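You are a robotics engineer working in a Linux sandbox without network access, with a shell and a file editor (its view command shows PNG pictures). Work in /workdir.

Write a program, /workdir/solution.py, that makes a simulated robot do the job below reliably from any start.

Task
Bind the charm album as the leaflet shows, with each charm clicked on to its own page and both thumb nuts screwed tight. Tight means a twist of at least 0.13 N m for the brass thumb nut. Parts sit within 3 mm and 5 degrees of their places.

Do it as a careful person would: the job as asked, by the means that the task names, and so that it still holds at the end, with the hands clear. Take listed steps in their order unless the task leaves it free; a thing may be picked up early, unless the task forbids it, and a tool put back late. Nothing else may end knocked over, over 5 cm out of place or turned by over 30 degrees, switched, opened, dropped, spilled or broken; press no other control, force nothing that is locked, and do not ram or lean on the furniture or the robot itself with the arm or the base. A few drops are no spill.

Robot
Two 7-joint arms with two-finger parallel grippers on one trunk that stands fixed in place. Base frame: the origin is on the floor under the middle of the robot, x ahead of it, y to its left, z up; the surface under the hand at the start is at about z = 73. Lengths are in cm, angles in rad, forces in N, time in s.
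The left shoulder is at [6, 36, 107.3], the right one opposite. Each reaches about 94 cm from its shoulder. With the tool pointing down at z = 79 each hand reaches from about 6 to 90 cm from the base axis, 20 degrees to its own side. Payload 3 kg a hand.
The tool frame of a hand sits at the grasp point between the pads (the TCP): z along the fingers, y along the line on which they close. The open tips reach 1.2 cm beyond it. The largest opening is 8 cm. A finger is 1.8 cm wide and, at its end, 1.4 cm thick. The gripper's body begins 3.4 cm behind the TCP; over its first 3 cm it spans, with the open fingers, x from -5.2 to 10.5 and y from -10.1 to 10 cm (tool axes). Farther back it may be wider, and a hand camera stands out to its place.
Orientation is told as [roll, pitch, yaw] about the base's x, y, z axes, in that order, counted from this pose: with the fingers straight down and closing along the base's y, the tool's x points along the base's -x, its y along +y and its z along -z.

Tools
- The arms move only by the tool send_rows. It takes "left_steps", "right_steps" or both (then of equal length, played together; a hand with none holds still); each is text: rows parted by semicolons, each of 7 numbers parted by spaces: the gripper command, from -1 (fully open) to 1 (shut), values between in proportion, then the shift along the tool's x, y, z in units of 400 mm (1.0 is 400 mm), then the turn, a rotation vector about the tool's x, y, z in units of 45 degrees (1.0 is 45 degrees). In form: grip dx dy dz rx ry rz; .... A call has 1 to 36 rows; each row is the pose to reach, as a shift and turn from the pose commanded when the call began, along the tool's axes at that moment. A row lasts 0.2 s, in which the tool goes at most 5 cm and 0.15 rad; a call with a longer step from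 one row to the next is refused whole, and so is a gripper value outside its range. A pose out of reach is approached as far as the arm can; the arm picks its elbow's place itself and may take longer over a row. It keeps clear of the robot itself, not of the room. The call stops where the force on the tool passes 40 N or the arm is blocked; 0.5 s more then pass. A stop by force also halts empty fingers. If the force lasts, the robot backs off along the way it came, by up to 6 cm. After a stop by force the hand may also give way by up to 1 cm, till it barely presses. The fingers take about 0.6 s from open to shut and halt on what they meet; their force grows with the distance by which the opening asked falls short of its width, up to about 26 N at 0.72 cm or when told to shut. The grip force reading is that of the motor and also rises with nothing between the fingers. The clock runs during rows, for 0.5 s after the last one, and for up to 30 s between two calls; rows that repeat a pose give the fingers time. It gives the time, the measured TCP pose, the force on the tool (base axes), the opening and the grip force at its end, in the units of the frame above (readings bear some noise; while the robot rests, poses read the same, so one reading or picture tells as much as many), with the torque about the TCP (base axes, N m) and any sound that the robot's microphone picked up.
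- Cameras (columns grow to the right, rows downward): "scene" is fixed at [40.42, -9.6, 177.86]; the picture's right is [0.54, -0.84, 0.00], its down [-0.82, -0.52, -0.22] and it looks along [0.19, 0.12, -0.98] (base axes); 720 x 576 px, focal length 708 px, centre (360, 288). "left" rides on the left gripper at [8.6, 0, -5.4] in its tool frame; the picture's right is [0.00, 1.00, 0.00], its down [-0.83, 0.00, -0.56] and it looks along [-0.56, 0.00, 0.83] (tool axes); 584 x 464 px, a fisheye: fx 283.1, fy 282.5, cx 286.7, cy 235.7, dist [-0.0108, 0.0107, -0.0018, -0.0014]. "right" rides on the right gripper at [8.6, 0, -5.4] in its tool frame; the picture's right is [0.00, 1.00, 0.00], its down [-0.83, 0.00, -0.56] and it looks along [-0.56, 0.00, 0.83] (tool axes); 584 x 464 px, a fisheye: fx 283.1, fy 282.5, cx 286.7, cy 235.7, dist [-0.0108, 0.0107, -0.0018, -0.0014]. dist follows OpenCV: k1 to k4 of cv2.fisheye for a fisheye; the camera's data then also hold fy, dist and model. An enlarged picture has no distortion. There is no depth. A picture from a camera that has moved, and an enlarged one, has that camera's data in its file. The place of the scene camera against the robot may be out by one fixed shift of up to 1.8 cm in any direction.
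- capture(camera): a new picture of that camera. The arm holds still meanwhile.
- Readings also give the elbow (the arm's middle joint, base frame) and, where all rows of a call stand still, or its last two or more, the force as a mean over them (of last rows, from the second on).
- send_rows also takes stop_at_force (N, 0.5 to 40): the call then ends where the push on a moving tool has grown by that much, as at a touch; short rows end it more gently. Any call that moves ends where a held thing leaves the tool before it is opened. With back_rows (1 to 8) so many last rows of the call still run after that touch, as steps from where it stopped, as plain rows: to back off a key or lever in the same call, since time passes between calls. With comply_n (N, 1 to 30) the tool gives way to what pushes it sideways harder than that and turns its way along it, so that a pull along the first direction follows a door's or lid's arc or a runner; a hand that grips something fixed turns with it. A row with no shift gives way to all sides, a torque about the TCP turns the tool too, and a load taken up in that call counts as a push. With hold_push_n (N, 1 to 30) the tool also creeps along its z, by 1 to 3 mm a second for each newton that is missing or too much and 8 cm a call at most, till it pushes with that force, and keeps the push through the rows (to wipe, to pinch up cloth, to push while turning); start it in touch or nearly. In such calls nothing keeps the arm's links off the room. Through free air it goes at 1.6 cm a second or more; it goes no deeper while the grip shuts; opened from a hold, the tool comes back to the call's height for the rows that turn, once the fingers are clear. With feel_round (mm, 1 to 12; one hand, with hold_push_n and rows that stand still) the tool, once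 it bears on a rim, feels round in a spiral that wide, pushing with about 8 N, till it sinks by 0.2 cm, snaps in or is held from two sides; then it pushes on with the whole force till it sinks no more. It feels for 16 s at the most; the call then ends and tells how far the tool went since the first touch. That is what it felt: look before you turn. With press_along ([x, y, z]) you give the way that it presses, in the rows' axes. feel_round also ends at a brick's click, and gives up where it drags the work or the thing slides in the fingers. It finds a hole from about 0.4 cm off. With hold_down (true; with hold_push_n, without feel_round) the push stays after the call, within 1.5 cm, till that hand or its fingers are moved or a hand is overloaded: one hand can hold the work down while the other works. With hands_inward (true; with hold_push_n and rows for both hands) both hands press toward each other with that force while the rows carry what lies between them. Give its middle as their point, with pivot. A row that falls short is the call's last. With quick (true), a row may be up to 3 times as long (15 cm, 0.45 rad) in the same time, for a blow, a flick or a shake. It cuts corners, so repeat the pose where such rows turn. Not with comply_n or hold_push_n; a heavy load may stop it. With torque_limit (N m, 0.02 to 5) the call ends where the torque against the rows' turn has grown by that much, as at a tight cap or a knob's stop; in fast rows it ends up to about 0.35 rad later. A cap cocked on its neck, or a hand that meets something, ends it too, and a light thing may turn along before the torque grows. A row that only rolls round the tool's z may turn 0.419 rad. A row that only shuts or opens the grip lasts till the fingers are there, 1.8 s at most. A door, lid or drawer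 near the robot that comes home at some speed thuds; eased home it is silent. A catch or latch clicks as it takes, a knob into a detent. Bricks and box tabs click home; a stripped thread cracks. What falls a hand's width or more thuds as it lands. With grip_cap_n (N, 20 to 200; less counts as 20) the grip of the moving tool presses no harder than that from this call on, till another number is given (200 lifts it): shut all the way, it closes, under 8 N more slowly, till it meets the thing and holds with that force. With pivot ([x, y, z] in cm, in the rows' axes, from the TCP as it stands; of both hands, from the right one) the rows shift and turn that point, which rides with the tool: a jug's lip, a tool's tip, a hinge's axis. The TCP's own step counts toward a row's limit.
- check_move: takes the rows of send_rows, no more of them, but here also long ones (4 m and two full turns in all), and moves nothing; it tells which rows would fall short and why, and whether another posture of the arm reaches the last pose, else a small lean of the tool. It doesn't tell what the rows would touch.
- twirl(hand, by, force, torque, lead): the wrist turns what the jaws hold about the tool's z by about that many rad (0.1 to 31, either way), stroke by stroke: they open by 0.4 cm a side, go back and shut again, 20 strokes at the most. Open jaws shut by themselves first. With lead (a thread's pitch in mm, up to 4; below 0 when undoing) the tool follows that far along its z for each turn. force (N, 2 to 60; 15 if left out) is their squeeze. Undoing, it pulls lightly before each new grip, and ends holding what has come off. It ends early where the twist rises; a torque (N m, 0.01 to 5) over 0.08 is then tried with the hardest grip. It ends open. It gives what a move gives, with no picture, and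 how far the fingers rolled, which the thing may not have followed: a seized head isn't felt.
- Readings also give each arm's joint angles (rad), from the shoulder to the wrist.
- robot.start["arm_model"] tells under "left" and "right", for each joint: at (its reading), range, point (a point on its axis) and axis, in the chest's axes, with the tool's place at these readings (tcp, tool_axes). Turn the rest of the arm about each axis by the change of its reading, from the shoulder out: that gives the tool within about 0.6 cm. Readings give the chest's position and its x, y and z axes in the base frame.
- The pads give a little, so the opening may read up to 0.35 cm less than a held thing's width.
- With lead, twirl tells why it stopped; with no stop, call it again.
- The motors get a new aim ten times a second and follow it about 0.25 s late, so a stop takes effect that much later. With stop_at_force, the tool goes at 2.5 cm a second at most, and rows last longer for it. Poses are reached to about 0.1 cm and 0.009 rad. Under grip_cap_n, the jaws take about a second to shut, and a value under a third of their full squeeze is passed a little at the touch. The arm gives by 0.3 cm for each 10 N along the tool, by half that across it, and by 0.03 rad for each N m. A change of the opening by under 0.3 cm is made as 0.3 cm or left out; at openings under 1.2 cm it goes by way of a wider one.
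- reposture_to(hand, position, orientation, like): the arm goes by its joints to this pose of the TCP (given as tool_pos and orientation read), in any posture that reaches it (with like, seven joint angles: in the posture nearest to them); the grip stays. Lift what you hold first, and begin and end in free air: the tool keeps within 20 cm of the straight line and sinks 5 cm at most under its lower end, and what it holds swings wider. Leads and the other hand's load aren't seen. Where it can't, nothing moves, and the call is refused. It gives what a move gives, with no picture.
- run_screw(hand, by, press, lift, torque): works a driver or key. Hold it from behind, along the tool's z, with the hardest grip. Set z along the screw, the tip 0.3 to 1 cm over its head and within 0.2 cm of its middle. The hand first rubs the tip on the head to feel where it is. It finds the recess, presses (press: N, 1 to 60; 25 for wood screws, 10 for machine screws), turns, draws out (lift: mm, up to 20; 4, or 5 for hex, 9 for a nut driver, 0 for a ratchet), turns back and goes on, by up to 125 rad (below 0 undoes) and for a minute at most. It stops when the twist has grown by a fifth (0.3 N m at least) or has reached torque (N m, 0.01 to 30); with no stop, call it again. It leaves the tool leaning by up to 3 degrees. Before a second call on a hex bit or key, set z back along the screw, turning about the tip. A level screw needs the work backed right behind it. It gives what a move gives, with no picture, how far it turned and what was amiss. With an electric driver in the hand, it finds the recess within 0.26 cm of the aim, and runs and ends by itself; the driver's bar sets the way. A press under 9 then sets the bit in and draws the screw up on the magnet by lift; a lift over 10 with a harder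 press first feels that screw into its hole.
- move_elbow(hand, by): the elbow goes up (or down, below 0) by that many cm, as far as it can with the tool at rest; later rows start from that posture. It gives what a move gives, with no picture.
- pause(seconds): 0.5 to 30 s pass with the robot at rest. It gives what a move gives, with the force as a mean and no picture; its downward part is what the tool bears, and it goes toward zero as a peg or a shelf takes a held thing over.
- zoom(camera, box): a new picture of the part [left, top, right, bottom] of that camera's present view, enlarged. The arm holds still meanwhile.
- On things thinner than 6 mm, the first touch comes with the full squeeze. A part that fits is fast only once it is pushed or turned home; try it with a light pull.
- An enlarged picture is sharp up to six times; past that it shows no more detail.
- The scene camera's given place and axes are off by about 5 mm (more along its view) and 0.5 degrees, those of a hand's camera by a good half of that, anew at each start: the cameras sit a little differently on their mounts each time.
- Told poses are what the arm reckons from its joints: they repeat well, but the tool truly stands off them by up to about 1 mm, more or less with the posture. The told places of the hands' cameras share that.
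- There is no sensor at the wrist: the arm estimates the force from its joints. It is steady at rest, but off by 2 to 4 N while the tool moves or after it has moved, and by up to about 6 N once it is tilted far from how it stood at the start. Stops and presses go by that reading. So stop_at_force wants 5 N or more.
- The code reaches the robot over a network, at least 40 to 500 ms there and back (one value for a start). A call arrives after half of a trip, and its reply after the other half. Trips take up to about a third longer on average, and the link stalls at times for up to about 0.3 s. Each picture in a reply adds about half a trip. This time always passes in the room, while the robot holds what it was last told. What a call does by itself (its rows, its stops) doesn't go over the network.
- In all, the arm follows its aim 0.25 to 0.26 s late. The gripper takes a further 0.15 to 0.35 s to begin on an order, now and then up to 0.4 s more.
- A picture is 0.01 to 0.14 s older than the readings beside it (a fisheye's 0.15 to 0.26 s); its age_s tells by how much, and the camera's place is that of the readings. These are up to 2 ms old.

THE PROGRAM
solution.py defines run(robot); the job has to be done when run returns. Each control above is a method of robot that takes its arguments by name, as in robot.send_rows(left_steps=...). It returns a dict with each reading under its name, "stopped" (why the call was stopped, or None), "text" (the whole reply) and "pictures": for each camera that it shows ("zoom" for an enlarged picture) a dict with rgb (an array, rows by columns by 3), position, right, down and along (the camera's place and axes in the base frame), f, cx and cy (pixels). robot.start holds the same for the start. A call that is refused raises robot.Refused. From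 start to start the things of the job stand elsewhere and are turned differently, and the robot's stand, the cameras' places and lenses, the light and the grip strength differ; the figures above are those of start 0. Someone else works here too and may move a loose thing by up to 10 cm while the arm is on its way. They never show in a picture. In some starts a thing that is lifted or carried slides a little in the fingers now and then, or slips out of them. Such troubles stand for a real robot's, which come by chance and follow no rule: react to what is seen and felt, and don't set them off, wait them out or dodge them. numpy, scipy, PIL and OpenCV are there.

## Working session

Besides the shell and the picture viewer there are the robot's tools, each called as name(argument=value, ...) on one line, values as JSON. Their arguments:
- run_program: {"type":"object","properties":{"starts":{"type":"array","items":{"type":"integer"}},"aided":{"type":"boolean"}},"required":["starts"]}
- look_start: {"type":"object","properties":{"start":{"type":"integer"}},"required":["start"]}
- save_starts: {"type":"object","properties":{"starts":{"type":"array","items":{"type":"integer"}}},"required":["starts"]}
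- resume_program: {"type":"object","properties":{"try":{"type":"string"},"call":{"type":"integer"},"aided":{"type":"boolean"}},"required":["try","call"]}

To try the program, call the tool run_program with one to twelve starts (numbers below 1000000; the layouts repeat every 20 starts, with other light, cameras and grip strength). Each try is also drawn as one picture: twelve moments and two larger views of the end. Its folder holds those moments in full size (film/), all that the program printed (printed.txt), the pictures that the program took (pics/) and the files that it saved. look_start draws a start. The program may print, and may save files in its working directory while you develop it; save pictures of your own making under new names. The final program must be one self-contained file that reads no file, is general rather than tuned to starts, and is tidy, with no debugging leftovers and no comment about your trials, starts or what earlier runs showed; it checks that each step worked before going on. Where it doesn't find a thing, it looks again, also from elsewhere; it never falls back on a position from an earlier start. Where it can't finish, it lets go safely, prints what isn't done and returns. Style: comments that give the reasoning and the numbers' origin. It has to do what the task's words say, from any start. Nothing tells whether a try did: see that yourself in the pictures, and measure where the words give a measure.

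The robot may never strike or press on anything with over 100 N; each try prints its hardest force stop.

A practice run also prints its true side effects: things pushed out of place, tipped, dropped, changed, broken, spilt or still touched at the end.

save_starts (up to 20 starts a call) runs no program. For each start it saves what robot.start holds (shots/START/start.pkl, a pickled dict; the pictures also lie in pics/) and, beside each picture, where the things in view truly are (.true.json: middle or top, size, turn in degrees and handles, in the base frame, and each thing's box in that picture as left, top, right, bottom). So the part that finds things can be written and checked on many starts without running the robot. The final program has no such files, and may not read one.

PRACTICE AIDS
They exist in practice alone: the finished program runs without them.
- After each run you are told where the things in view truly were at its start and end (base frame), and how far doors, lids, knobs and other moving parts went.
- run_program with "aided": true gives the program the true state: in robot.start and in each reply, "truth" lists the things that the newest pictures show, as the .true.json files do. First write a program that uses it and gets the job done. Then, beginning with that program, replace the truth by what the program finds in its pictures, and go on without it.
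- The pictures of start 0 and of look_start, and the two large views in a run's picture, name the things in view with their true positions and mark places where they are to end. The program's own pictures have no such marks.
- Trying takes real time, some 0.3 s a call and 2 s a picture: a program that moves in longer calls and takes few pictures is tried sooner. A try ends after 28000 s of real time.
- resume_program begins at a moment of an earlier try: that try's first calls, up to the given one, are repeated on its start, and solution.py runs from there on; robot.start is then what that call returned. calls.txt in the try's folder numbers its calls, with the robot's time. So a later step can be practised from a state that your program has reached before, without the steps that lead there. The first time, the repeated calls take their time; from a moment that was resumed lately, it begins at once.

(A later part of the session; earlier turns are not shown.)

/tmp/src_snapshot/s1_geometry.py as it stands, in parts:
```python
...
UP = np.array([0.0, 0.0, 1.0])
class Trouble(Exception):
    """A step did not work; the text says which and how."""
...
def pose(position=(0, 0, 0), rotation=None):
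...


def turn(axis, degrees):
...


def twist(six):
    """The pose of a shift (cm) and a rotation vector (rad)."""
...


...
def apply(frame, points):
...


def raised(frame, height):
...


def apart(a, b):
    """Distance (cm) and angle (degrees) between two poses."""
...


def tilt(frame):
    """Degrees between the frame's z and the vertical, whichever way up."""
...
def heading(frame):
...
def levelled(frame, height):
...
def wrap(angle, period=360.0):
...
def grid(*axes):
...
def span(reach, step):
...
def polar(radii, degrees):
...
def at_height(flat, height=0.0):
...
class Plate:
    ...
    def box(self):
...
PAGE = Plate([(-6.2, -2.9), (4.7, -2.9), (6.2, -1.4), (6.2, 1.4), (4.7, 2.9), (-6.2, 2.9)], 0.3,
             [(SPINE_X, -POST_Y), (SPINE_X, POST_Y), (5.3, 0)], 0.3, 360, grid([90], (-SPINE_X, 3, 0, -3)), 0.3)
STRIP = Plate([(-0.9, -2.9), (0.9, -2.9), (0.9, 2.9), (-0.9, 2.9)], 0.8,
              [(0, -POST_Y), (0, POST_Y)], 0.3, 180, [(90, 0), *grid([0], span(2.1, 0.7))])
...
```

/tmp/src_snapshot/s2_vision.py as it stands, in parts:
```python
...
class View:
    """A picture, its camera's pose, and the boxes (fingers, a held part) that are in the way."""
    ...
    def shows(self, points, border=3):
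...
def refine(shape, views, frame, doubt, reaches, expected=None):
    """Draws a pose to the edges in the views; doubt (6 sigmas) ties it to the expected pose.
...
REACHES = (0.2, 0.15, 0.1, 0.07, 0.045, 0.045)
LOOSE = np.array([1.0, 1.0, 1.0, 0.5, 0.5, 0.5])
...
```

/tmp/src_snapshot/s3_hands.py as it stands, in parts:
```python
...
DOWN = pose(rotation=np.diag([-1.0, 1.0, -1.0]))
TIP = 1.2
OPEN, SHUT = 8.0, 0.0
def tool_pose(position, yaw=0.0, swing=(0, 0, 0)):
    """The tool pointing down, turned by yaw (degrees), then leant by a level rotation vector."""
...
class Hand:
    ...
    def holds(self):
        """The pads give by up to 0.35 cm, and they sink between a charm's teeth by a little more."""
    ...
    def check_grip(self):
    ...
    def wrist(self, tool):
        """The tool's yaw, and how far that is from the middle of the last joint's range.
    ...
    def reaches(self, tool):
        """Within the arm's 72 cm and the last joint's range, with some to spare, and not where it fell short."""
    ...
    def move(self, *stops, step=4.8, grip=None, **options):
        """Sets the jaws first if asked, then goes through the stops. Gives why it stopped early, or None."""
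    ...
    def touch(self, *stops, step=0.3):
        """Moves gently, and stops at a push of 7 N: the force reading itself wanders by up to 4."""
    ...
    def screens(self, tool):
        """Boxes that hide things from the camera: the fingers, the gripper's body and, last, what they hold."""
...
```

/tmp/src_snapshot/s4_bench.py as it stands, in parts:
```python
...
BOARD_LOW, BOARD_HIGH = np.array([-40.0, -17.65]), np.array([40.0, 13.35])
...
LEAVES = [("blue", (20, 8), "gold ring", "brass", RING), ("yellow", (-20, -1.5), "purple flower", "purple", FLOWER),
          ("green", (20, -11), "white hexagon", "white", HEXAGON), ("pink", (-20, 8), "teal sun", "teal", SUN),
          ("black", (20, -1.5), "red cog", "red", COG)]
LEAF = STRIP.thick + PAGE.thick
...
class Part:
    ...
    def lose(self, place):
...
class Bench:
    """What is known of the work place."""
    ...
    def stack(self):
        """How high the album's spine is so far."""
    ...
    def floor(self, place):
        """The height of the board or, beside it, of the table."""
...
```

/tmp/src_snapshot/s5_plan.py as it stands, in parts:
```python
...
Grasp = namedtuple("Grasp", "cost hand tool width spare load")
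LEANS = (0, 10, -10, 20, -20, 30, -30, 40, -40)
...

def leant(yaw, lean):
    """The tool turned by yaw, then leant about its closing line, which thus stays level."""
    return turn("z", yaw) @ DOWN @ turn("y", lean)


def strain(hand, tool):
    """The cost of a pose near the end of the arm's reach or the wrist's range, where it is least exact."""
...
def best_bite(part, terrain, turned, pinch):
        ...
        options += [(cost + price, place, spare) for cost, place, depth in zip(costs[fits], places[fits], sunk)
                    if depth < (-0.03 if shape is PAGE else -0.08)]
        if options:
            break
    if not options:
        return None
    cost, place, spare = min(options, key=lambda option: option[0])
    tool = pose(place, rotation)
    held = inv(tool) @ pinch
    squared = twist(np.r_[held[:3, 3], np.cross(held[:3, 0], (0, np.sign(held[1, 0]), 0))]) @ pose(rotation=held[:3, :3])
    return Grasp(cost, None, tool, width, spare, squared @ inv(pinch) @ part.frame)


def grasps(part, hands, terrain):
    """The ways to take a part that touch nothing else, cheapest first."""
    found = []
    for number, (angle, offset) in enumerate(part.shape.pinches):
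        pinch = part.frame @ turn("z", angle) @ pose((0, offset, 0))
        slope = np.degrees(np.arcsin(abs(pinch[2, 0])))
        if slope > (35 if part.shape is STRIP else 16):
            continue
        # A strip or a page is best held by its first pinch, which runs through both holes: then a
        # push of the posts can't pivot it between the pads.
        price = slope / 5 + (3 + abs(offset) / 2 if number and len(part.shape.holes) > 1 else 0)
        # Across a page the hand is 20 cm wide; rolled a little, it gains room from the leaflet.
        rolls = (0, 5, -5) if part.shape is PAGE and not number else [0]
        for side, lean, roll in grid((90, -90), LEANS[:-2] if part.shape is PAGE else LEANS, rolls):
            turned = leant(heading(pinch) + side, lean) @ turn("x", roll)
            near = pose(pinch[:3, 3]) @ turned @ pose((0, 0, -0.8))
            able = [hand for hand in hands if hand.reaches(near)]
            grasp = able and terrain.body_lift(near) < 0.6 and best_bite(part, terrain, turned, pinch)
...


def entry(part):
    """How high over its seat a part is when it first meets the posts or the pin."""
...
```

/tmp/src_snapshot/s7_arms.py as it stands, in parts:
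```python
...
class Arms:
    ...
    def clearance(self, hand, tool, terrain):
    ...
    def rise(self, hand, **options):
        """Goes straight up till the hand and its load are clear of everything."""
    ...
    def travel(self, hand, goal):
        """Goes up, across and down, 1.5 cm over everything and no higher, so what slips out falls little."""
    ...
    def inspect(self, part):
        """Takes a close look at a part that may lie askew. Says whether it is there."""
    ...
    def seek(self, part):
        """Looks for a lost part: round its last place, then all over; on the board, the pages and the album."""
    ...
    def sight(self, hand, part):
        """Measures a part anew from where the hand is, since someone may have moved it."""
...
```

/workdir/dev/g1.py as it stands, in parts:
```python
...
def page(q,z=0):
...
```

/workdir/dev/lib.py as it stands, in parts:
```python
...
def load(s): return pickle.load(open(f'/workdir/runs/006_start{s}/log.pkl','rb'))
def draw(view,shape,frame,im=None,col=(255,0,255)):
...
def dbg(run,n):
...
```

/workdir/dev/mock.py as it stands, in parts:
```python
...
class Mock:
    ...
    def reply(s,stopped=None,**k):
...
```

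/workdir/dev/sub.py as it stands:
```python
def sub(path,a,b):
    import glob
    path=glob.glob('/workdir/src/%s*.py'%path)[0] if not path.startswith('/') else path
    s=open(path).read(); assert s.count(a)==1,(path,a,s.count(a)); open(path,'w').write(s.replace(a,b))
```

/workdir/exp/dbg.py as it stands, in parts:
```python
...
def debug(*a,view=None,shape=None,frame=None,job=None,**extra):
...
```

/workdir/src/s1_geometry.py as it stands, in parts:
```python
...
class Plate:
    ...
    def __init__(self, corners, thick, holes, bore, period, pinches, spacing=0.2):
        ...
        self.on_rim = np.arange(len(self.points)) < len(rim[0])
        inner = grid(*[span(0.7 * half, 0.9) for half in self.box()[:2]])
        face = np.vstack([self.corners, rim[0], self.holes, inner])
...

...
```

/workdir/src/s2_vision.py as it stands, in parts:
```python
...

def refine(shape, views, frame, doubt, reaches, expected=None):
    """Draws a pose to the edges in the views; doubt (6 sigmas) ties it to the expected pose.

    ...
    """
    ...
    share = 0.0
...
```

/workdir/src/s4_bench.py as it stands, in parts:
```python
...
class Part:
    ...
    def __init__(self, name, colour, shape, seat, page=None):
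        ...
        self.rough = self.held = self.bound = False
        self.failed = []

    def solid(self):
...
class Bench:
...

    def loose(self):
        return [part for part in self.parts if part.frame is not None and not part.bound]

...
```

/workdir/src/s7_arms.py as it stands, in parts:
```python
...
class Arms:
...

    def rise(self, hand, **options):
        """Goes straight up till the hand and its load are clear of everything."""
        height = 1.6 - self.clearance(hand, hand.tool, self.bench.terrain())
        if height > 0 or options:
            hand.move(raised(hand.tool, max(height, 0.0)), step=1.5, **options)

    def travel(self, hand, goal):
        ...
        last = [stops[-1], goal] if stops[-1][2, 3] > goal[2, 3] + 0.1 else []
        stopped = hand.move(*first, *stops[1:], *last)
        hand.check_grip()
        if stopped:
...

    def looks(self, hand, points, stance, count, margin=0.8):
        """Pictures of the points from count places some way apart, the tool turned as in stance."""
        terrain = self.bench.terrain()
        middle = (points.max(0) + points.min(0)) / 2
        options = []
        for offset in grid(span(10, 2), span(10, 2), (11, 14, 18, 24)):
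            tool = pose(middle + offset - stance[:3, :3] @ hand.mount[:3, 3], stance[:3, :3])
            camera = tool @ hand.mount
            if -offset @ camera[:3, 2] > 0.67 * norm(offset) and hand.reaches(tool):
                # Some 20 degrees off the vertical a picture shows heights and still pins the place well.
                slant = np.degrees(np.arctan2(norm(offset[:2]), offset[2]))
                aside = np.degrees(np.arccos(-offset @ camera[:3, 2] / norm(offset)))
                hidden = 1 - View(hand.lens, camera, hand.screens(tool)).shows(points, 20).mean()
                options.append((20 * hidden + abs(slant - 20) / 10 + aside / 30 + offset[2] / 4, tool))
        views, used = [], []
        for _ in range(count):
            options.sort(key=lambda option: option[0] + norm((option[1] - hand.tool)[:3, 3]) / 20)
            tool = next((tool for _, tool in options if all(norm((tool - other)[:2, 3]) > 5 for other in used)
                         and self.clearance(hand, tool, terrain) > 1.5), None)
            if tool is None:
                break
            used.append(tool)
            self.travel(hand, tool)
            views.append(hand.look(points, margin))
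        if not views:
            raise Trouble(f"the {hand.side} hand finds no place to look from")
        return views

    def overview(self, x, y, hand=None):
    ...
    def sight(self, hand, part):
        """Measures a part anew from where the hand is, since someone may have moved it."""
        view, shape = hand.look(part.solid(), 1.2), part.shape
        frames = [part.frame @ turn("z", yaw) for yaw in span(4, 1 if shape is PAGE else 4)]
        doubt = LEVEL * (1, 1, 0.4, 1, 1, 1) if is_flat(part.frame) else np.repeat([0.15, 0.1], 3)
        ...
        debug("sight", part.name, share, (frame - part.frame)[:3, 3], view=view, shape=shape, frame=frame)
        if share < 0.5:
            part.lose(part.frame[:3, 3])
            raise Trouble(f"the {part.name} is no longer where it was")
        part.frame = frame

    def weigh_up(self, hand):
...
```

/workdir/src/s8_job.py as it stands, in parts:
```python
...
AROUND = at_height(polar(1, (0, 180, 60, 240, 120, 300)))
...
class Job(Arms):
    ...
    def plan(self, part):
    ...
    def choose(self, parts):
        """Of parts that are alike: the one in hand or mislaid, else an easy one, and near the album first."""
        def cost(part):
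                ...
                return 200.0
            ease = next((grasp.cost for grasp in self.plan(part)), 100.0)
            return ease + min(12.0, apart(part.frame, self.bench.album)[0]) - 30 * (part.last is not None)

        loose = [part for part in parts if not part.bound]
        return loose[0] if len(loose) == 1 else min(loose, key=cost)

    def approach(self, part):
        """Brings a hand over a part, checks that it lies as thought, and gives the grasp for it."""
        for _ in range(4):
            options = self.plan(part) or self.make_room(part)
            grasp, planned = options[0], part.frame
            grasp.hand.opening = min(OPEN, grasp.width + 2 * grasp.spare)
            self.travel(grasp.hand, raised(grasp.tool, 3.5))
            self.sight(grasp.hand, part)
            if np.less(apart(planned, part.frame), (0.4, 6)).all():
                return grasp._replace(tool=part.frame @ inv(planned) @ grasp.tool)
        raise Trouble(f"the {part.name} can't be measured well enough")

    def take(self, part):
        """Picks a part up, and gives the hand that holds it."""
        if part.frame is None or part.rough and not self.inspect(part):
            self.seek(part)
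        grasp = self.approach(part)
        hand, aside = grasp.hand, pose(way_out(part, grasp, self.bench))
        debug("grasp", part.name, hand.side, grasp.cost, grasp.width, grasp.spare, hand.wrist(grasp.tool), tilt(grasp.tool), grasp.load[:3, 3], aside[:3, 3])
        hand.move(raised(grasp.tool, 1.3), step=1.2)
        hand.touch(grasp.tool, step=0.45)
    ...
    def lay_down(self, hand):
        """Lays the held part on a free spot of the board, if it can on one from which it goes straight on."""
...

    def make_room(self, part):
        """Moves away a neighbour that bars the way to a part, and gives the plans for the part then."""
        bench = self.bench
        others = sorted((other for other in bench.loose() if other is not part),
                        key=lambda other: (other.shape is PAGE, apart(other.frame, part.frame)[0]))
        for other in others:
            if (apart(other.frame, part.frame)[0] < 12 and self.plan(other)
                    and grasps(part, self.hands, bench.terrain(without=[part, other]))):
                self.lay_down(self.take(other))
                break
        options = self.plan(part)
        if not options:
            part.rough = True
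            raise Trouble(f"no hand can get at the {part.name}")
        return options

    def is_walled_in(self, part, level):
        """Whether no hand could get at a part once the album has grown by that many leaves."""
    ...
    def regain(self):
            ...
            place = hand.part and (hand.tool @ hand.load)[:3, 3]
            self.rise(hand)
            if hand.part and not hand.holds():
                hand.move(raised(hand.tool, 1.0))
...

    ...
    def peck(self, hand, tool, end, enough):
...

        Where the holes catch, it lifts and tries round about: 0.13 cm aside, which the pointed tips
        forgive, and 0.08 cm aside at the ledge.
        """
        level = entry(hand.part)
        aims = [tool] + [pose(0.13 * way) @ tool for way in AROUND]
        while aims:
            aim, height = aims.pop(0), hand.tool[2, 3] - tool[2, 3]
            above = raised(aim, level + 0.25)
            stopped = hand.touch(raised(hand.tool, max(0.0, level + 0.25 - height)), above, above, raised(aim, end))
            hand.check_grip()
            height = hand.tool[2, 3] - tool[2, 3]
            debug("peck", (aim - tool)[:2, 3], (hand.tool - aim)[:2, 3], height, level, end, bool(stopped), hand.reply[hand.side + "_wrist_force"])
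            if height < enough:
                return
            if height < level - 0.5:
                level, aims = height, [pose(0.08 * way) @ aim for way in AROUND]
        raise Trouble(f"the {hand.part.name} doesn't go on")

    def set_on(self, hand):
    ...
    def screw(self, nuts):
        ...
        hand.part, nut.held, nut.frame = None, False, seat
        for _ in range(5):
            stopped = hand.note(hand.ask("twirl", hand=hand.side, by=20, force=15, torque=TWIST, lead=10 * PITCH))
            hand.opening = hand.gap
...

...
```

```bash
cd /workdir/dev && cat > /tmp/q.py <<'E'
import sys; sys.path.insert(0,'/workdir/dev')
from lib import *
b=Bench(); S=pickle.load(open(sorted(glob.glob('/workdir/runs/015_start15/state_*.pkl'))[0],'rb')); b.board=S['board']; b.album=S['album']
ims=[]
for n in (1,2,39):
    d=dbg('015_start15',n); V=d['V']; f=d['frame']
    print(n,(inv(b.board)@f)[:3,3],tilt(f))
    g=levelled(f,b.board[2,3]-.2) if n<39 else f
    for vs in ([V[0]],[V[1]],V):
        r,s=refine(STRIP,vs,g,LOOSE,(0.4,0.3,0.25)+REACHES*2); print('   ',len(vs),s,(inv(b.board)@r)[:3,3],tilt(r),heading(r))
    ims+=[draw(v,STRIP,r) for v in V]
cv2.imwrite('/workdir/v/a.png',np.vstack([np.hstack(ims[:3]),np.hstack(ims[3:])])[::1,::1])
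E
python3 /tmp/q.py
```

```text
1 [ -3.617 -14.19   -0.436] 13.223023352464613
    1 1.0 [ -3.513 -14.345  -0.128] 0.5889453765088689 -156.35725996159377
    1 0.9274193548387096 [ -3.526 -14.242  -0.236] 2.871104633547523 -156.46736942529634
    2 0.8 [ -3.62  -14.189  -0.445] 13.140648342168172 -156.50865255813315
2 [-9.774 -8.988 -0.2  ] 8.537736462515939e-07
    1 0.9915966386554622 [-9.787 -8.972 -0.166] 1.189027255578209 71.88472649481376
    1 1.0 [-9.833 -8.941 -0.151] 0.6284570991108457 71.84000506466406
    2 0.8538461538461538 [-9.769 -8.991 -0.034] 0.5335576491792099 71.86748147356566
39 [-19.533 -18.592  -0.711] 15.777102640606811
    1 1.0 [-19.547 -18.709  -0.46 ] 15.785728582606733 -97.7183648886202
    1 1.0 [-19.399 -18.608  -0.506] 16.128252165888224 -98.23362993869493
    2 0.5346938775510204 [-19.529 -18.56   -0.704] 15.920630526428578 -97.33778194925016
```

View /workdir/v/a.png

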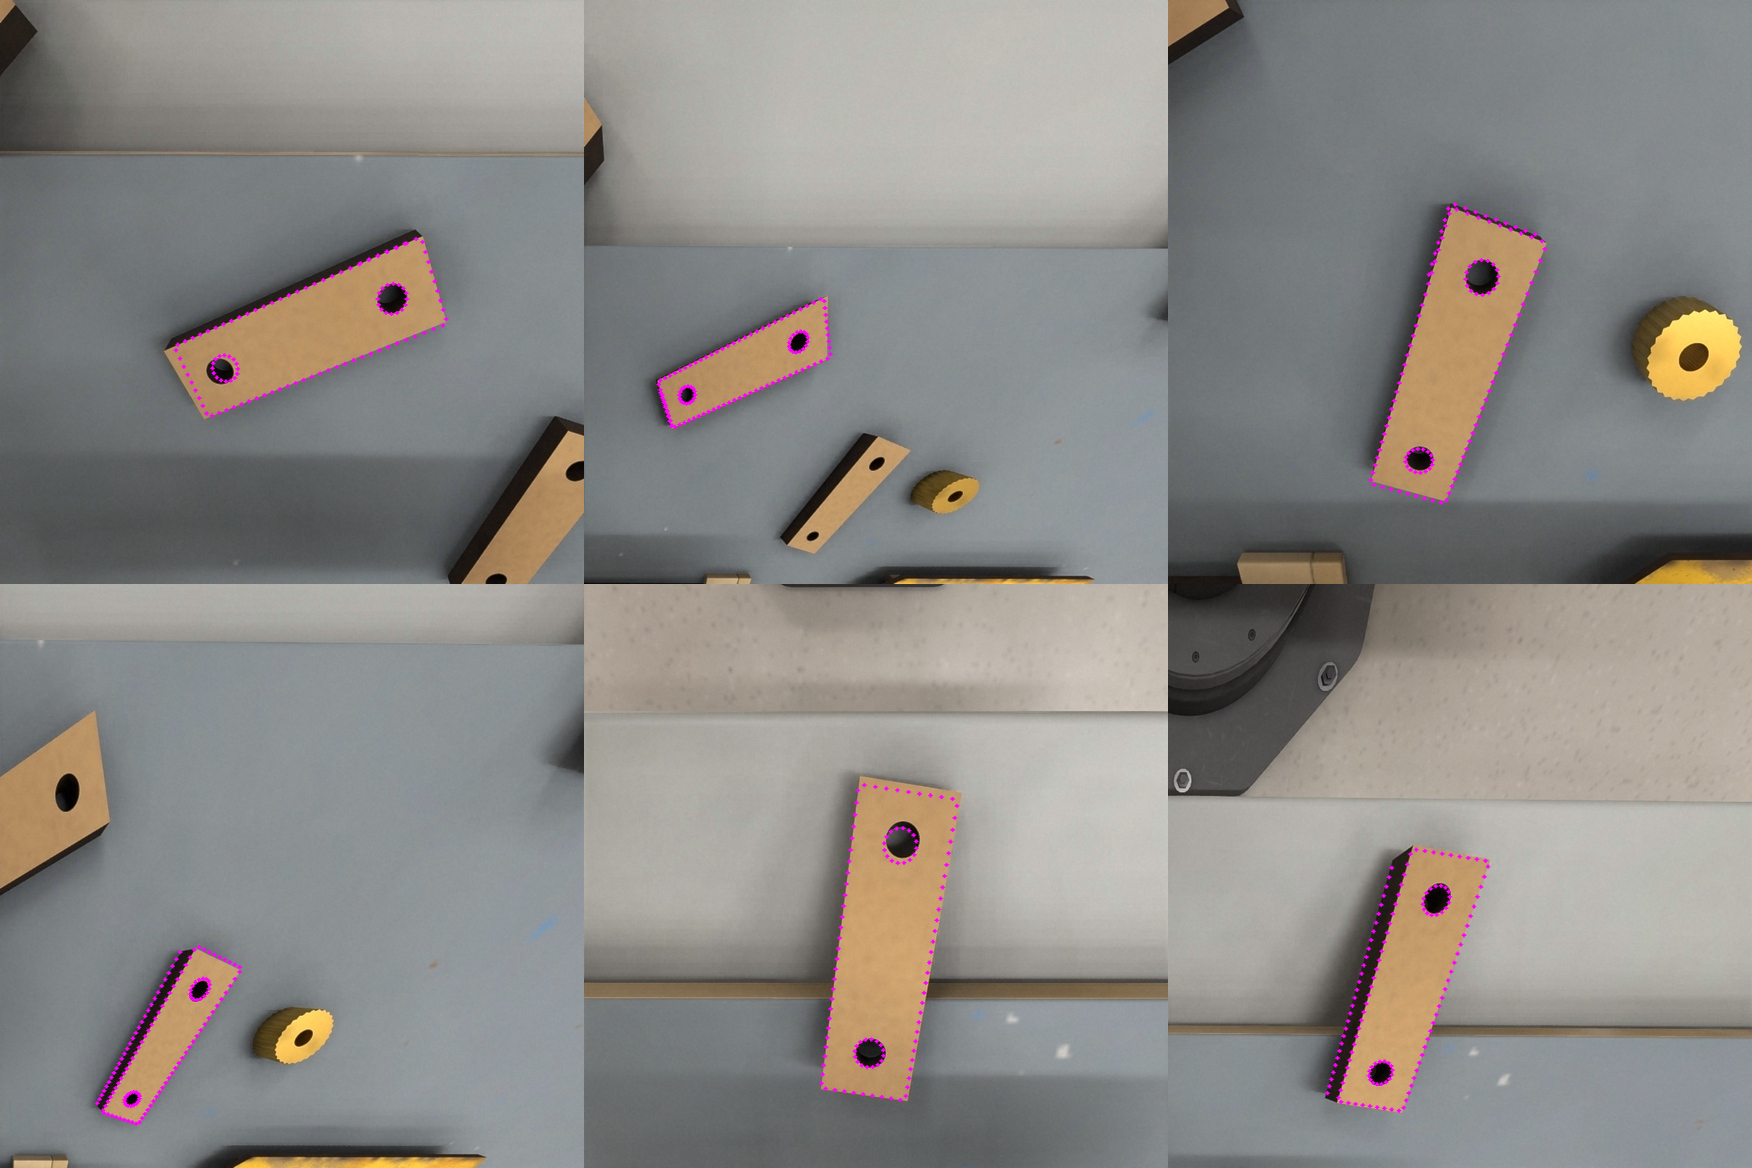

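```bash
cd /workdir && cat > /tmp/e.py <<'E'
import sys; sys.path.insert(0,'/workdir/dev')
from sub import sub
# solid's inner points
sub('s1',"inner = grid(*[span(0.7 * half, 0.9) for half in self.box()[:2]])","inner = grid(*[np.linspace(-0.6 * half, 0.6 * half, int(1.4 * half) + 2) for half in self.box()[:2]])")
# planner: roll with the pinch
sub('s5','''def leant(yaw, lean):
    """The tool turned by yaw, then leant about its closing line, which thus stays level."""
    return turn("z", yaw) @ DOWN @ turn("y", lean)''','''def leant(yaw, lean, roll=0):
    """The tool turned by yaw, its closing line sloped by roll, and leant about that line."""
    return turn("z", yaw) @ DOWN @ turn("x", roll) @ turn("y", lean)''')
sub('s5','''    held = inv(tool) @ pinch
    squared = twist(np.r_[held[:3, 3], np.cross(held[:3, 0], (0, np.sign(held[1, 0]), 0))]) @ pose(rotation=held[:3, :3])
    return Grasp(cost, None, tool, width, spare, squared @ inv(pinch) @ part.frame)''','''    held = inv(tool) @ pinch
    # The jaws square a part up unless it lies so askew that they meet it beyond its diagonal.
    askew = np.cross(held[:3, 0], (0, np.sign(held[1, 0]), 0))
    if norm(askew) < shape.thick / (2 * half):
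        held = twist(np.r_[held[:3, 3], askew]) @ pose(rotation=held[:3, :3])
    return Grasp(cost, None, tool, width, spare, held @ inv(pinch) @ part.frame)''')
sub('s5','''        slope = np.degrees(np.arcsin(abs(pinch[2, 0])))
        if slope > (35 if part.shape is STRIP else 16):
            continue
        # A strip or a page is best held by its first pinch, which runs through both holes: then a
        # push of the posts can't pivot it between the pads.
        price = slope / 5 + (3 + abs(offset) / 2 if number and len(part.shape.holes) > 1 else 0)
        # Across a page the hand is 20 cm wide; rolled a little, it gains room from the leaflet.
        rolls = (0, 5, -5) if part.shape is PAGE and not number else [0]
        for side, lean, roll in grid((90, -90), LEANS[:-2] if part.shape is PAGE else LEANS, rolls):
            turned = leant(heading(pinch) + side, lean) @ turn("x", roll)
''','''        slope = np.degrees(np.arcsin(pinch[2, 0]))
        # The hand is 20 cm wide and stands 4.6 cm over its tips, so it can follow a slope up to 18 degrees.
        follow = np.clip(slope, -18, 18)
        if abs(slope - follow) > 18 * (part.shape is STRIP and number > 0):
            continue
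        # A strip or a page is best held by its first pinch, which runs through both holes: then a
        # push of the posts can't pivot it between the pads.
        price = abs(slope) / 5 + (3 + abs(offset) / 2 if number and len(part.shape.holes) > 1 else 0)
        # Rolled a little, a hand that takes a page gains room from the leaflet.
        rolls = (0, 5, -5) if part.shape is PAGE and not number else [0]
        for side, lean, roll in grid((1, -1), LEANS[:-2] if part.shape is PAGE else LEANS, rolls):
            turned = leant(heading(pinch) + 90 * side, lean, follow * side + roll)
''')
open('/workdir/src/s5_plan.py','a').write('''

def shoves(part, hands, bench):
    """Ways to push a part with the shut fingertips till it lies flat and free, best first.

    Each is the hand, the tool's poses at the start and the end, and the place that the part is pushed to.
    """
    terrain, solid, middle = bench.terrain(without=[part]), part.solid(), part.frame[:3, 3]
    low = solid[:, 2].min()
    # It can slide over what it rests on now, as the board's edge, and down from there; never up.
    outline = at_height(solid[:, :2], max(low, *map(bench.floor, solid)) + 0.2)
    ring = at_height(polar(part.shape.radius + 2, np.arange(0, 360, 15)))

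    def barred(points):
        cells = terrain.cells(points)
        return np.mean(terrain.heights[cells[:, 0], cells[:, 1]] > points[:, 2])

    options = []
    for angle, far in grid(np.arange(0, 360, 22.5), (2, 3.5, 5.5)):
        way = at_height(polar(1, [angle]))[0]
        end = np.r_[(middle + far * way)[:2], bench.floor(middle + far * way) + 0.2]
        # The table may end 6 cm from the board.
        inside = apply(inv(bench.board), end)[:2]
        if (end[2] > low + 0.6 or (inside < BOARD_LOW - 3.5).any() or (inside > BOARD_HIGH + 3.5).any()
                or barred(at_height(solid[:, :2] + far * way[:2], end[2]))
                or any(barred(outline + gone * way) > barred(outline) for gone in np.arange(0.5, far, 0.5))):
            continue
        along, aside = (solid - middle) @ way, np.abs((solid - middle) @ np.cross(UP, way))
        # The shut fingers' end measures 1.8 by 2.8 cm; it pushes best with its wide side.
        for yaw, front, half in ((0, 0.9, 1.4), (180, 0.9, 1.4), (90, 1.4, 0.9), (270, 1.4, 0.9)):
            start = tool_pose(np.r_[(middle + (along.min() - front - 0.4) * way)[:2], low + TIP], angle + yaw)
            lane = along[aside < half].min() - along.min() + 0.4 + far
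            lift = max(terrain.lift(pose(gone * way) @ start, SHUT) for gone in np.linspace(0, lane, 6))
            start = raised(start, max(lift + 0.15, np.ptp(solid[:, 2]) - 0.7))
            stop = pose(lane * way) @ start
            bite = solid[(aside < half) & (along < 0.3), 2].max() - (start[2, 3] - TIP)
            # Pushed squarely on a face, a part goes straight.
            cost = far / 4 + 8 * barred(end + ring) + 3 * (along[aside < half].min() - along.min()) + front - 2 * bite
            options += [(cost + strain(hand, start), hand, start, stop, end) for hand in hands
                        if bite > 0.25 and hand.reaches(start) and hand.reaches(stop)]
    return [option[1:] for option in sorted(options, key=lambda option: option[0])]
''')
# screens
sub('s4','''    def loose(self):''','''    def screens(self):
        """The box with which the album, under its top page, hides things from a camera."""
        height = self.stack() // LEAF * LEAF - 0.5
        return [(raised(self.album, height / 2), np.r_[PAGE.box()[:2], height / 2])] if height > 0 else []

    def loose(self):''')
sub('s4',"height = self.stack() // LEAF * LEAF - 0.5","height = LEAF * sum(page.bound for page in self.pages) - 0.5")
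# looks
sub('s7','''    def looks(self, hand, points, stance, count, margin=0.8):
        """Pictures of the points from count places some way apart, the tool turned as in stance."""
        terrain = self.bench.terrain()
        middle = (points.max(0) + points.min(0)) / 2
        options = []
        for offset in grid(span(10, 2), span(10, 2), (11, 14, 18, 24)):
            tool = pose(middle + offset - stance[:3, :3] @ hand.mount[:3, 3], stance[:3, :3])
            camera = tool @ hand.mount
            if -offset @ camera[:3, 2] > 0.67 * norm(offset) and hand.reaches(tool):
                # Some 20 degrees off the vertical a picture shows heights and still pins the place well.
                slant = np.degrees(np.arctan2(norm(offset[:2]), offset[2]))
                aside = np.degrees(np.arccos(-offset @ camera[:3, 2] / norm(offset)))
                hidden = 1 - View(hand.lens, camera, hand.screens(tool)).shows(points, 20).mean()
                options.append((20 * hidden + abs(slant - 20) / 10 + aside / 30 + offset[2] / 4, tool))
        views, used = [], []
        for _ in range(count):
            options.sort(key=lambda option: option[0] + norm((option[1] - hand.tool)[:3, 3]) / 20)
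            tool = next((tool for _, tool in options if all(norm((tool - other)[:2, 3]) > 5 for other in used)
                         and self.clearance(hand, tool, terrain) > 1.5), None)
            if tool is None:
                break
            used.append(tool)
            self.travel(hand, tool)
            views.append(hand.look(points, margin))
        if not views:
            raise Trouble(f"the {hand.side} hand finds no place to look from")
        return views
''','''    def vantages(self, hand, points, stance):
        """Poses of the tool, turned as in stance, from which its camera sees the points; with their costs."""
        middle = (points.max(0) + points.min(0)) / 2
        for offset in grid(span(10, 2), span(10, 2), (11, 14, 18, 24)):
            tool = pose(middle + offset - stance[:3, :3] @ hand.mount[:3, 3], stance[:3, :3])
            camera = tool @ hand.mount
            if -offset @ camera[:3, 2] > 0.67 * norm(offset) and hand.reaches(tool):
                # Some 20 degrees off the vertical a picture shows heights and still pins the place well.
                slant = np.degrees(np.arctan2(norm(offset[:2]), offset[2]))
                aside = np.degrees(np.arccos(-offset @ camera[:3, 2] / norm(offset)))
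                view = View(hand.lens, camera, self.bench.screens() + hand.screens(tool))
                hidden = 1 - view.shows(points, 20).mean()
                yield 20 * hidden + abs(slant - 20) / 10 + aside / 30 + offset[2] / 4, tool

    def look(self, hand, points, margin):
        view = hand.look(points, margin)
        view.screens += self.bench.screens()
        return view

    def looks(self, hand, points, stance, count, margin=0.8):
        """Pictures of the points from count places some way apart, the tool turned as in stance if it can be."""
        terrain = self.bench.terrain()
        views, used, options = [], [], []
        for yaw in (0, 90, -90, 180):
            options += self.vantages(hand, points, turn("z", yaw) @ stance)
            while len(views) < count:
                options.sort(key=lambda option: option[0] + norm((option[1] - hand.tool)[:3, 3]) / 20)
                tool = next((tool for cost, tool in options if (cost < 16 or yaw == 180)
                             and all(norm(((tool - other) @ hand.mount)[:2, 3]) > 5 for other in used)
                             and self.clearance(hand, tool, terrain) > 1.5), None)
                if tool is None:
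                    break
                used.append(tool)
                self.travel(hand, tool)
                views.append(self.look(hand, points, margin))
            if views:
                return views
        raise Trouble(f"the {hand.side} hand finds no place to look from")
''')
sub('s7','''        """Measures a part anew from where the hand is, since someone may have moved it."""
        view, shape = hand.look(part.solid(), 1.2), part.shape
''','''        """Measures a part anew from where the hand is, as someone may have moved it. Says whether it could."""
        view, shape = self.look(hand, part.solid(), 1.2), part.shape
''')
sub('s7','''        if share < 0.5:
            part.lose(part.frame[:3, 3])
            raise Trouble(f"the {part.name} is no longer where it was")
        part.frame = frame
''','''        seen = share > 0.6 and view.shows(part.solid()).mean() > 0.5
        if seen:
            part.frame = frame
        return seen
''')
sub('s7','''        stopped = hand.move(*first, *stops[1:], *last)
''','''        # A picture is a quarter second old, so the arm also rests a little at its goal.
        stopped = hand.move(*first, *stops[1:], *last, goal, goal)
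''')
sub('s8','''            options = self.plan(part) or self.make_room(part)
            grasp, planned = options[0], part.frame
            grasp.hand.opening = min(OPEN, grasp.width + 2 * grasp.spare)
            self.travel(grasp.hand, raised(grasp.tool, 3.5))
            self.sight(grasp.hand, part)
            if np.less(apart(planned, part.frame), (0.4, 6)).all():
                return grasp._replace(tool=part.frame @ inv(planned) @ grasp.tool)
''','''            options = self.plan(part)
            if not options or len(part.failed) > 2:
                self.make_room(part)
                continue
            grasp, planned = options[0], part.frame
            grasp.hand.opening = min(OPEN, grasp.width + 2 * grasp.spare)
            self.travel(grasp.hand, raised(grasp.tool, 3.5))
            sighted = self.sight(grasp.hand, part)
            if not (sighted or self.inspect(part)):
                self.seek(part)
            part.frame = alike(part.shape, part.frame, planned)
            if np.less(apart(planned, part.frame), (0.4, 6)).all():
                grasp = grasp._replace(tool=part.frame @ inv(planned) @ grasp.tool)
                if not sighted:
                    self.travel(grasp.hand, raised(grasp.tool, 3.5))
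                return grasp
''')
sub('s8',"        for _ in range(4):\n            options = self.plan(part)","        for _ in range(5):\n            options = self.plan(part)")
sub('s2','''def refine(shape''','''def alike(shape, frame, other):
    """Of the poses in which a shape looks as it does in frame, the one nearest to the other."""
    if (inv(other) @ frame)[2, 2] < 0 and shape is not PAGE:
        frame = frame @ turn("x", 180)
    spin = heading(inv(other) @ frame)
    return frame @ turn("z", (wrap(spin, shape.period) if shape.period else 0.0) - spin)


def refine(shape''')
sub('s8','''    def make_room(self, part):
        """Moves away a neighbour that bars the way to a part, and gives the plans for the part then."""
        bench = self.bench
        others = sorted((other for other in bench.loose() if other is not part),
                        key=lambda other: (other.shape is PAGE, apart(other.frame, part.frame)[0]))
        for other in others:
            if (apart(other.frame, part.frame)[0] < 12 and self.plan(other)
                    and grasps(part, self.hands, bench.terrain(without=[part, other]))):
                self.lay_down(self.take(other))
                break
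        options = self.plan(part)
        if not options:
            part.rough = True
            raise Trouble(f"no hand can get at the {part.name}")
        return options
''','''    def shove(self, part, hand, start, stop, end):
        """Pushes a part along with the shut fingertips, and finds it again."""
        debug("shove", part.name, hand.side, apply(inv(self.bench.board), [start[:3, 3], stop[:3, 3]]), hand.wrist(start))
        hand.opening = SHUT
        self.travel(hand, raised(start, 2.5))
        hand.touch(start, stop, step=0.45)
        part.lose(end)
        self.rise(hand, 1.0)
        self.seek(part)

    def make_room(self, part):
        """For a part that no hand gets at: pushes it into the open, or moves the neighbour that bars the way."""
        bench = self.bench
        part.failed.clear()
        options = shoves(part, self.hands, bench)
        if options:
            # Each time another way is tried.
            part.shoved += 1
            return self.shove(part, *options[5 * (part.shoved - 1) % len(options)])
        others = sorted((other for other in bench.loose() if other is not part),
                        key=lambda other: (other.shape is PAGE, apart(other.frame, part.frame)[0]))
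        for other in others:
            if (apart(other.frame, part.frame)[0] < 12 and self.plan(other)
                    and grasps(part, self.hands, bench.terrain(without=[part, other]))):
                return self.lay_down(self.take(other))
        part.rough = True
        raise Trouble(f"no hand can get at the {part.name}")
''')
sub('s4',"        self.failed = []\n","        self.failed, self.shoved = [], 0\n")
sub('s7','''    def rise(self, hand, **options):
        """Goes straight up till the hand and its load are clear of everything."""
        height = 1.6 - self.clearance(hand, hand.tool, self.bench.terrain())
        if height > 0 or options:
            hand.move(raised(hand.tool, max(height, 0.0)), step=1.5, **options)
''','''    def rise(self, hand, least=0.0, **options):
        """Goes straight up, by least cm or more, till the hand and its load are clear of everything."""
        height = max(least, 1.6 - self.clearance(hand, hand.tool, self.bench.terrain()))
        if height > 0 or options:
            hand.move(raised(hand.tool, height), step=1.5, **options)
''')
sub('s8',"            self.rise(hand)\n            if hand.part and not hand.holds():","            self.rise(hand, 2.0 if hand.reply[\"stopped\"] else 0.0)\n            if hand.part and not hand.holds():")
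sub('s8','''        """Of parts that are alike: the one in hand or mislaid, else an easy one, and near the album first."""''','''        """Of parts that are alike: the one in hand or mislaid, else one that the album will wall in, or an easy one."""''')
sub('s8','''            ease = next((grasp.cost for grasp in self.plan(part)), 100.0)
            return ease + min(12.0, apart(part.frame, self.bench.album)[0]) - 30 * (part.last is not None)
''','''            ease = next((grasp.cost for grasp in self.plan(part)), 100.0)
            haste = 30 * (part.last is not None) + 15 * self.is_walled_in(part, len(LEAVES))
            return ease + min(12.0, apart(part.frame, self.bench.album)[0]) - haste
''')
# the ledge
sub('s8','''        Where the holes catch, it lifts and tries round about: 0.13 cm aside, which the pointed tips
        forgive, and 0.08 cm aside at the ledge.
        """
        level = entry(hand.part)
        aims = [tool] + [pose(0.13 * way) @ tool for way in AROUND]
        while aims:
            aim, height = aims.pop(0), hand.tool[2, 3] - tool[2, 3]
            above = raised(aim, level + 0.25)
            stopped = hand.touch(raised(hand.tool, max(0.0, level + 0.25 - height)), above, above, raised(aim, end))
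            hand.check_grip()
            height = hand.tool[2, 3] - tool[2, 3]
            debug("peck", (aim - tool)[:2, 3], (hand.tool - aim)[:2, 3], height, level, end, bool(stopped), hand.reply[hand.side + "_wrist_force"])
            if height < enough:
                return
            if height < level - 0.5:
                level, aims = height, [pose(0.08 * way) @ aim for way in AROUND]
        raise Trouble(f"the {hand.part.name} doesn't go on")
''','''        Where it lands on a tip, it lifts and tries round about, 0.15 cm aside, which is what the pointed
        tips forgive. Where it catches on the ledge, it is rocked to and fro under a light push.
        """
        def height():
            hand.check_grip()
            return hand.tool[2, 3] - tool[2, 3]

        level = entry(hand.part)
        for aim in [tool] + [pose(0.15 * way) @ tool for way in AROUND]:
            above = raised(aim, level + 0.25)
            hand.touch(raised(hand.tool, max(0.0, level + 0.25 - height())), above, above, raised(aim, end))
            debug("peck", (aim - tool)[:2, 3], (hand.tool - aim)[:2, 3], height(), level, end, hand.reply[hand.side + "_wrist_force"])
            if height() < max(enough, level - 0.5):
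                break
        # The arm gives 0.05 cm for each newton, so these depths push with 4 to 10 N.
        for sway, depth in ((0.2, 0.2), (0.3, 0.35), (0.3, 0.5)):
            if enough <= height() < level - 0.5:
                low = raised(aim, height() - depth)
                hand.move(low, *[pose(sway * way) @ low for way in AROUND], low, raised(aim, min(end, height() - depth)),
                          step=0.25, stop_at_force=20 * depth + 10)
                debug("rock", sway, (hand.tool - aim)[:2, 3], height(), hand.reply["stopped"] and hand.reply["stopped"][:20], hand.reply[hand.side + "_wrist_force"])
        if height() >= enough:
            raise Trouble(f"the {hand.part.name} doesn't go on")
''')
E
python3 /tmp/e.py && cd dev && python3 p1.py 0 1 2 3 4 5 6 7 8 9 10 11 12 13 14 15 16 17 18 19
```

```text
0 spi:r5/h2.0 blu:r4/h1.8 gol:l2 spi:l4/h0.9 yel:l2/h0.7 pur:r2 spi:l3 gre:l2/h0.5 whi:l2 spi:l3 pin:l1/h0.5 tea:l7/l10/ROLL spi:l4 bla:r1/h0.5 red:r2 thu:r2 3 SHUT []
1 spi:r5/h2.0 blu:r4/h1.8 gol:l2 spi:l4/h0.9 yel:r2/h0.7 pur:r2 spi:l3 gre:l2/h0.5 whi:l2 spi:r6/SIDE pin:l1/h0.5 tea:l2 spi:l8/l10/ROLL/SIDE bla:r1/h0.5 red:r2 thu:r2 4 SHUT []
2 spi:r5/h2.0 blu:r4/h1.8 gol:l14/l20/REST spi:r4/h0.9 yel:r3/l10/h0.5 pur:r14/l-20/ROLL/REST spi:r9/l-10/SIDE gre:r2/h0.5 whi:r2 spi:l7/l20 pin:l11/l10/ROLL/h0.7 tea:r2 spi:l9/l10/SIDE bla:r1/h0.5 red:r4/l10 thu:r2 2 SHUT ['spine strip']
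3 spi:l5/h2.0 blu:r6/l20/h1.4 gol:l3 spi:l4/h0.9 yel:l2/h0.7 pur:r2 spi:l3 gre:l2/h0.5 whi:l5 spi:l5/l10 pin:l2/h0.3 tea:l4 spi:l5/ROLL/h0.1 bla:r3/l10/h0.5 red:NONE thu:l2 3 SHUT ['spine strip', 'red cog']
4 spi:r8/s0.2/h2.0 blu:r4/h1.8 gol:r2 spi:r4/h0.9 yel:l2/h0.7 pur:r2 spi:l3 gre:r2/h0.5 whi:l4/l10 spi:r2 pin:l1/h0.5 tea:l4/l10 spi:l2 bla:r1/h0.5 red:r6/l10/ROLL thu:r14/l20/REST 3 SHUT []
5 spi:l5/h2.0 blu:r5/h1.3 gol:r2 spi:l4/h0.9 yel:l2/h0.7 pur:r2 spi:l3 gre:l2/h0.5 whi:r3/l10 spi:r3 pin:l1/h0.5 tea:l2 spi:l3/l10 bla:r1/h0.5 red:l2 thu:l2 3 SHUT ['white hexagon']
6 spi:r5/h2.0 blu:r4/h1.8 gol:l3 spi:l4/h0.9 yel:l3/h0.2 pur:r2 spi:l3 gre:l2/h0.5 whi:r2 spi:l6/SIDE pin:l1/h0.5 tea:l2 spi:r5/l-10 bla:r1/h0.5 red:r2 thu:r11/l10/REST 2 SHUT ['gold ring']
7 spi:r5/h2.0 blu:r4/h1.8 gol:l2 spi:r4/h0.9 yel:l2/h0.7 pur:r2 spi:l3 gre:l2/h0.5 whi:l2 spi:l4/h0.4 pin:l1/h0.5 tea:l2 spi:l6/SIDE bla:r1/h0.5 red:r2 thu:r11/l10/REST 3 SHUT []
8 spi:l5/h2.0 blu:r4/h1.8 gol:l2 spi:l4/h0.9 yel:l2/h0.7 pur:r2 spi:l3 gre:l2/h0.5 whi:l2 spi:l2 pin:l1/h0.5 tea:r2 spi:r2 bla:r1/h0.5 red:r3/l-10 thu:l2 3 SHUT []
9 spi:r7/l10/s0.4/h1.8 blu:r4/h1.8 gol:l4/l10 spi:l4/h0.9 yel:l2/h0.7 pur:r2 spi:l3 gre:l2/h0.5 whi:l2 spi:l2 pin:l1/h0.5 tea:l2 spi:l5/h0.3 bla:r1/h0.5 red:r2 thu:l2 3 SHUT []
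10 spi:l6/h2.0 blu:r4/h1.8 gol:l3 spi:l4/h0.9 yel:l2/h0.7 pur:r2 spi:l3 gre:l2/h0.5 whi:l2 spi:l2 pin:l1/h0.5 tea:l2 spi:r5/l-10 bla:r1/h0.5 red:r2 thu:l2 3 SHUT []
11 spi:r5/h2.0 blu:r4/h1.8 gol:l2 spi:l4/h0.9 yel:l2/h0.7 pur:r2 spi:l3 gre:l2/h0.5 whi:l2 spi:l2 pin:l1/h0.5 tea:l8/ROLL spi:l5/l20 bla:r1/h0.5 red:r2 thu:l2 3 SHUT []
12 spi:l5/h2.0 blu:r4/h1.8 gol:l2 spi:l4/h0.9 yel:r2/h0.7 pur:r2 spi:l3 gre:r2/h0.5 whi:l2 spi:l3 pin:l1/h0.5 tea:l2 spi:l5/l-20 bla:r1/h0.5 red:r5/l-10 thu:l2 3 SHUT []
13 spi:r6/l10/h1.8 blu:r4/h1.8 gol:r2 spi:l4/h0.9 yel:l2/h0.7 pur:r2 spi:l3 gre:r2/h0.5 white:NONE spi:l5/ROLL/h0.2 pin:l1/h0.5 tea:r2 spi:r8/ROLL/SIDE/h0.2 bla:r1/h0.5 red:r2 thu:l2 4 SHUT []
14 spi:r5/h2.0 blu:r4/h1.8 gol:l3 spi:l4/h0.9 yel:l3/l-10/h0.3 pur:r2 spi:l6/ROLL gre:r2/h0.5 whi:r2 spi:r6/ROLL/h0.1 pin:l3/h0.1 tea:l3 spi:l6/ROLL/h0.0 bla:r1/h0.5 red:r2 thu:r3 4 SHUT []
15 spi:r5/h2.0 blu:r4/h1.8 gol:r2 spi:l5/l10/h0.7 yel:l2/h0.7 pur:r2 spi:r6/SIDE gre:r2/h0.5 whi:l3 spi:r5/SIDE/h0.6 pin:l1/h0.5 tea:l4/l20 spi:r8/ROLL/SIDE/h0.1 bla:r1/h0.5 red:r2 thu:l2 5 SHUT []
16 spi:r5/h2.0 blu:r4/h1.5 gol:l4/l10 spi:l4/h0.9 yel:l3/h0.2 pur:r3 spi:l3 gre:r2/h0.5 whi:l3 spi:l4/l-10 pin:l3/h0.1 tea:l3 spi:r9/ROLL/SIDE/h0.1 bla:r1/h0.5 red:r5/l-10 thu:r2 4 SHUT []
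17 spi:l5/h2.0 blu:r4/h1.8 gol:l2 spi:l4/h0.9 yel:l2/h0.7 pur:r2 spi:l3 gre:l2/h0.5 whi:r3/l-10 spi:r3/l10 pin:l1/h0.5 tea:l2 spi:l7/ROLL/SIDE/h0.4 bla:r1/h0.5 red:r2 thu:r11/l-10/REST 4 SHUT ['white hexagon']
18 spi:r6/h2.0 blu:r4/h1.8 gol:r2 spi:l4/h0.9 yel:l2/h0.7 pur:r2 spi:l3 gre:r2/h0.5 whi:l2 spi:l2 pin:l3/h0.1 tea:l2 spi:l5/SIDE bla:l1/h0.5 red:r3/l10 thu:r2 3 SHUT []
19 spi:l5/h2.0 blu:r4/h1.8 gol:l2 spi:l4/h0.9 yel:l3/l10/h0.4 pur:r2 spi:l3 gre:l2/h0.5 whi:l2 spi:l5/s0.4 pin:l1/h0.5 tea:l2 spi:l8/ROLL/SIDE/h0.0 bla:r1/h0.5 red:r3/l10 thu:r13/l-10/REST 4 SHUT []
```

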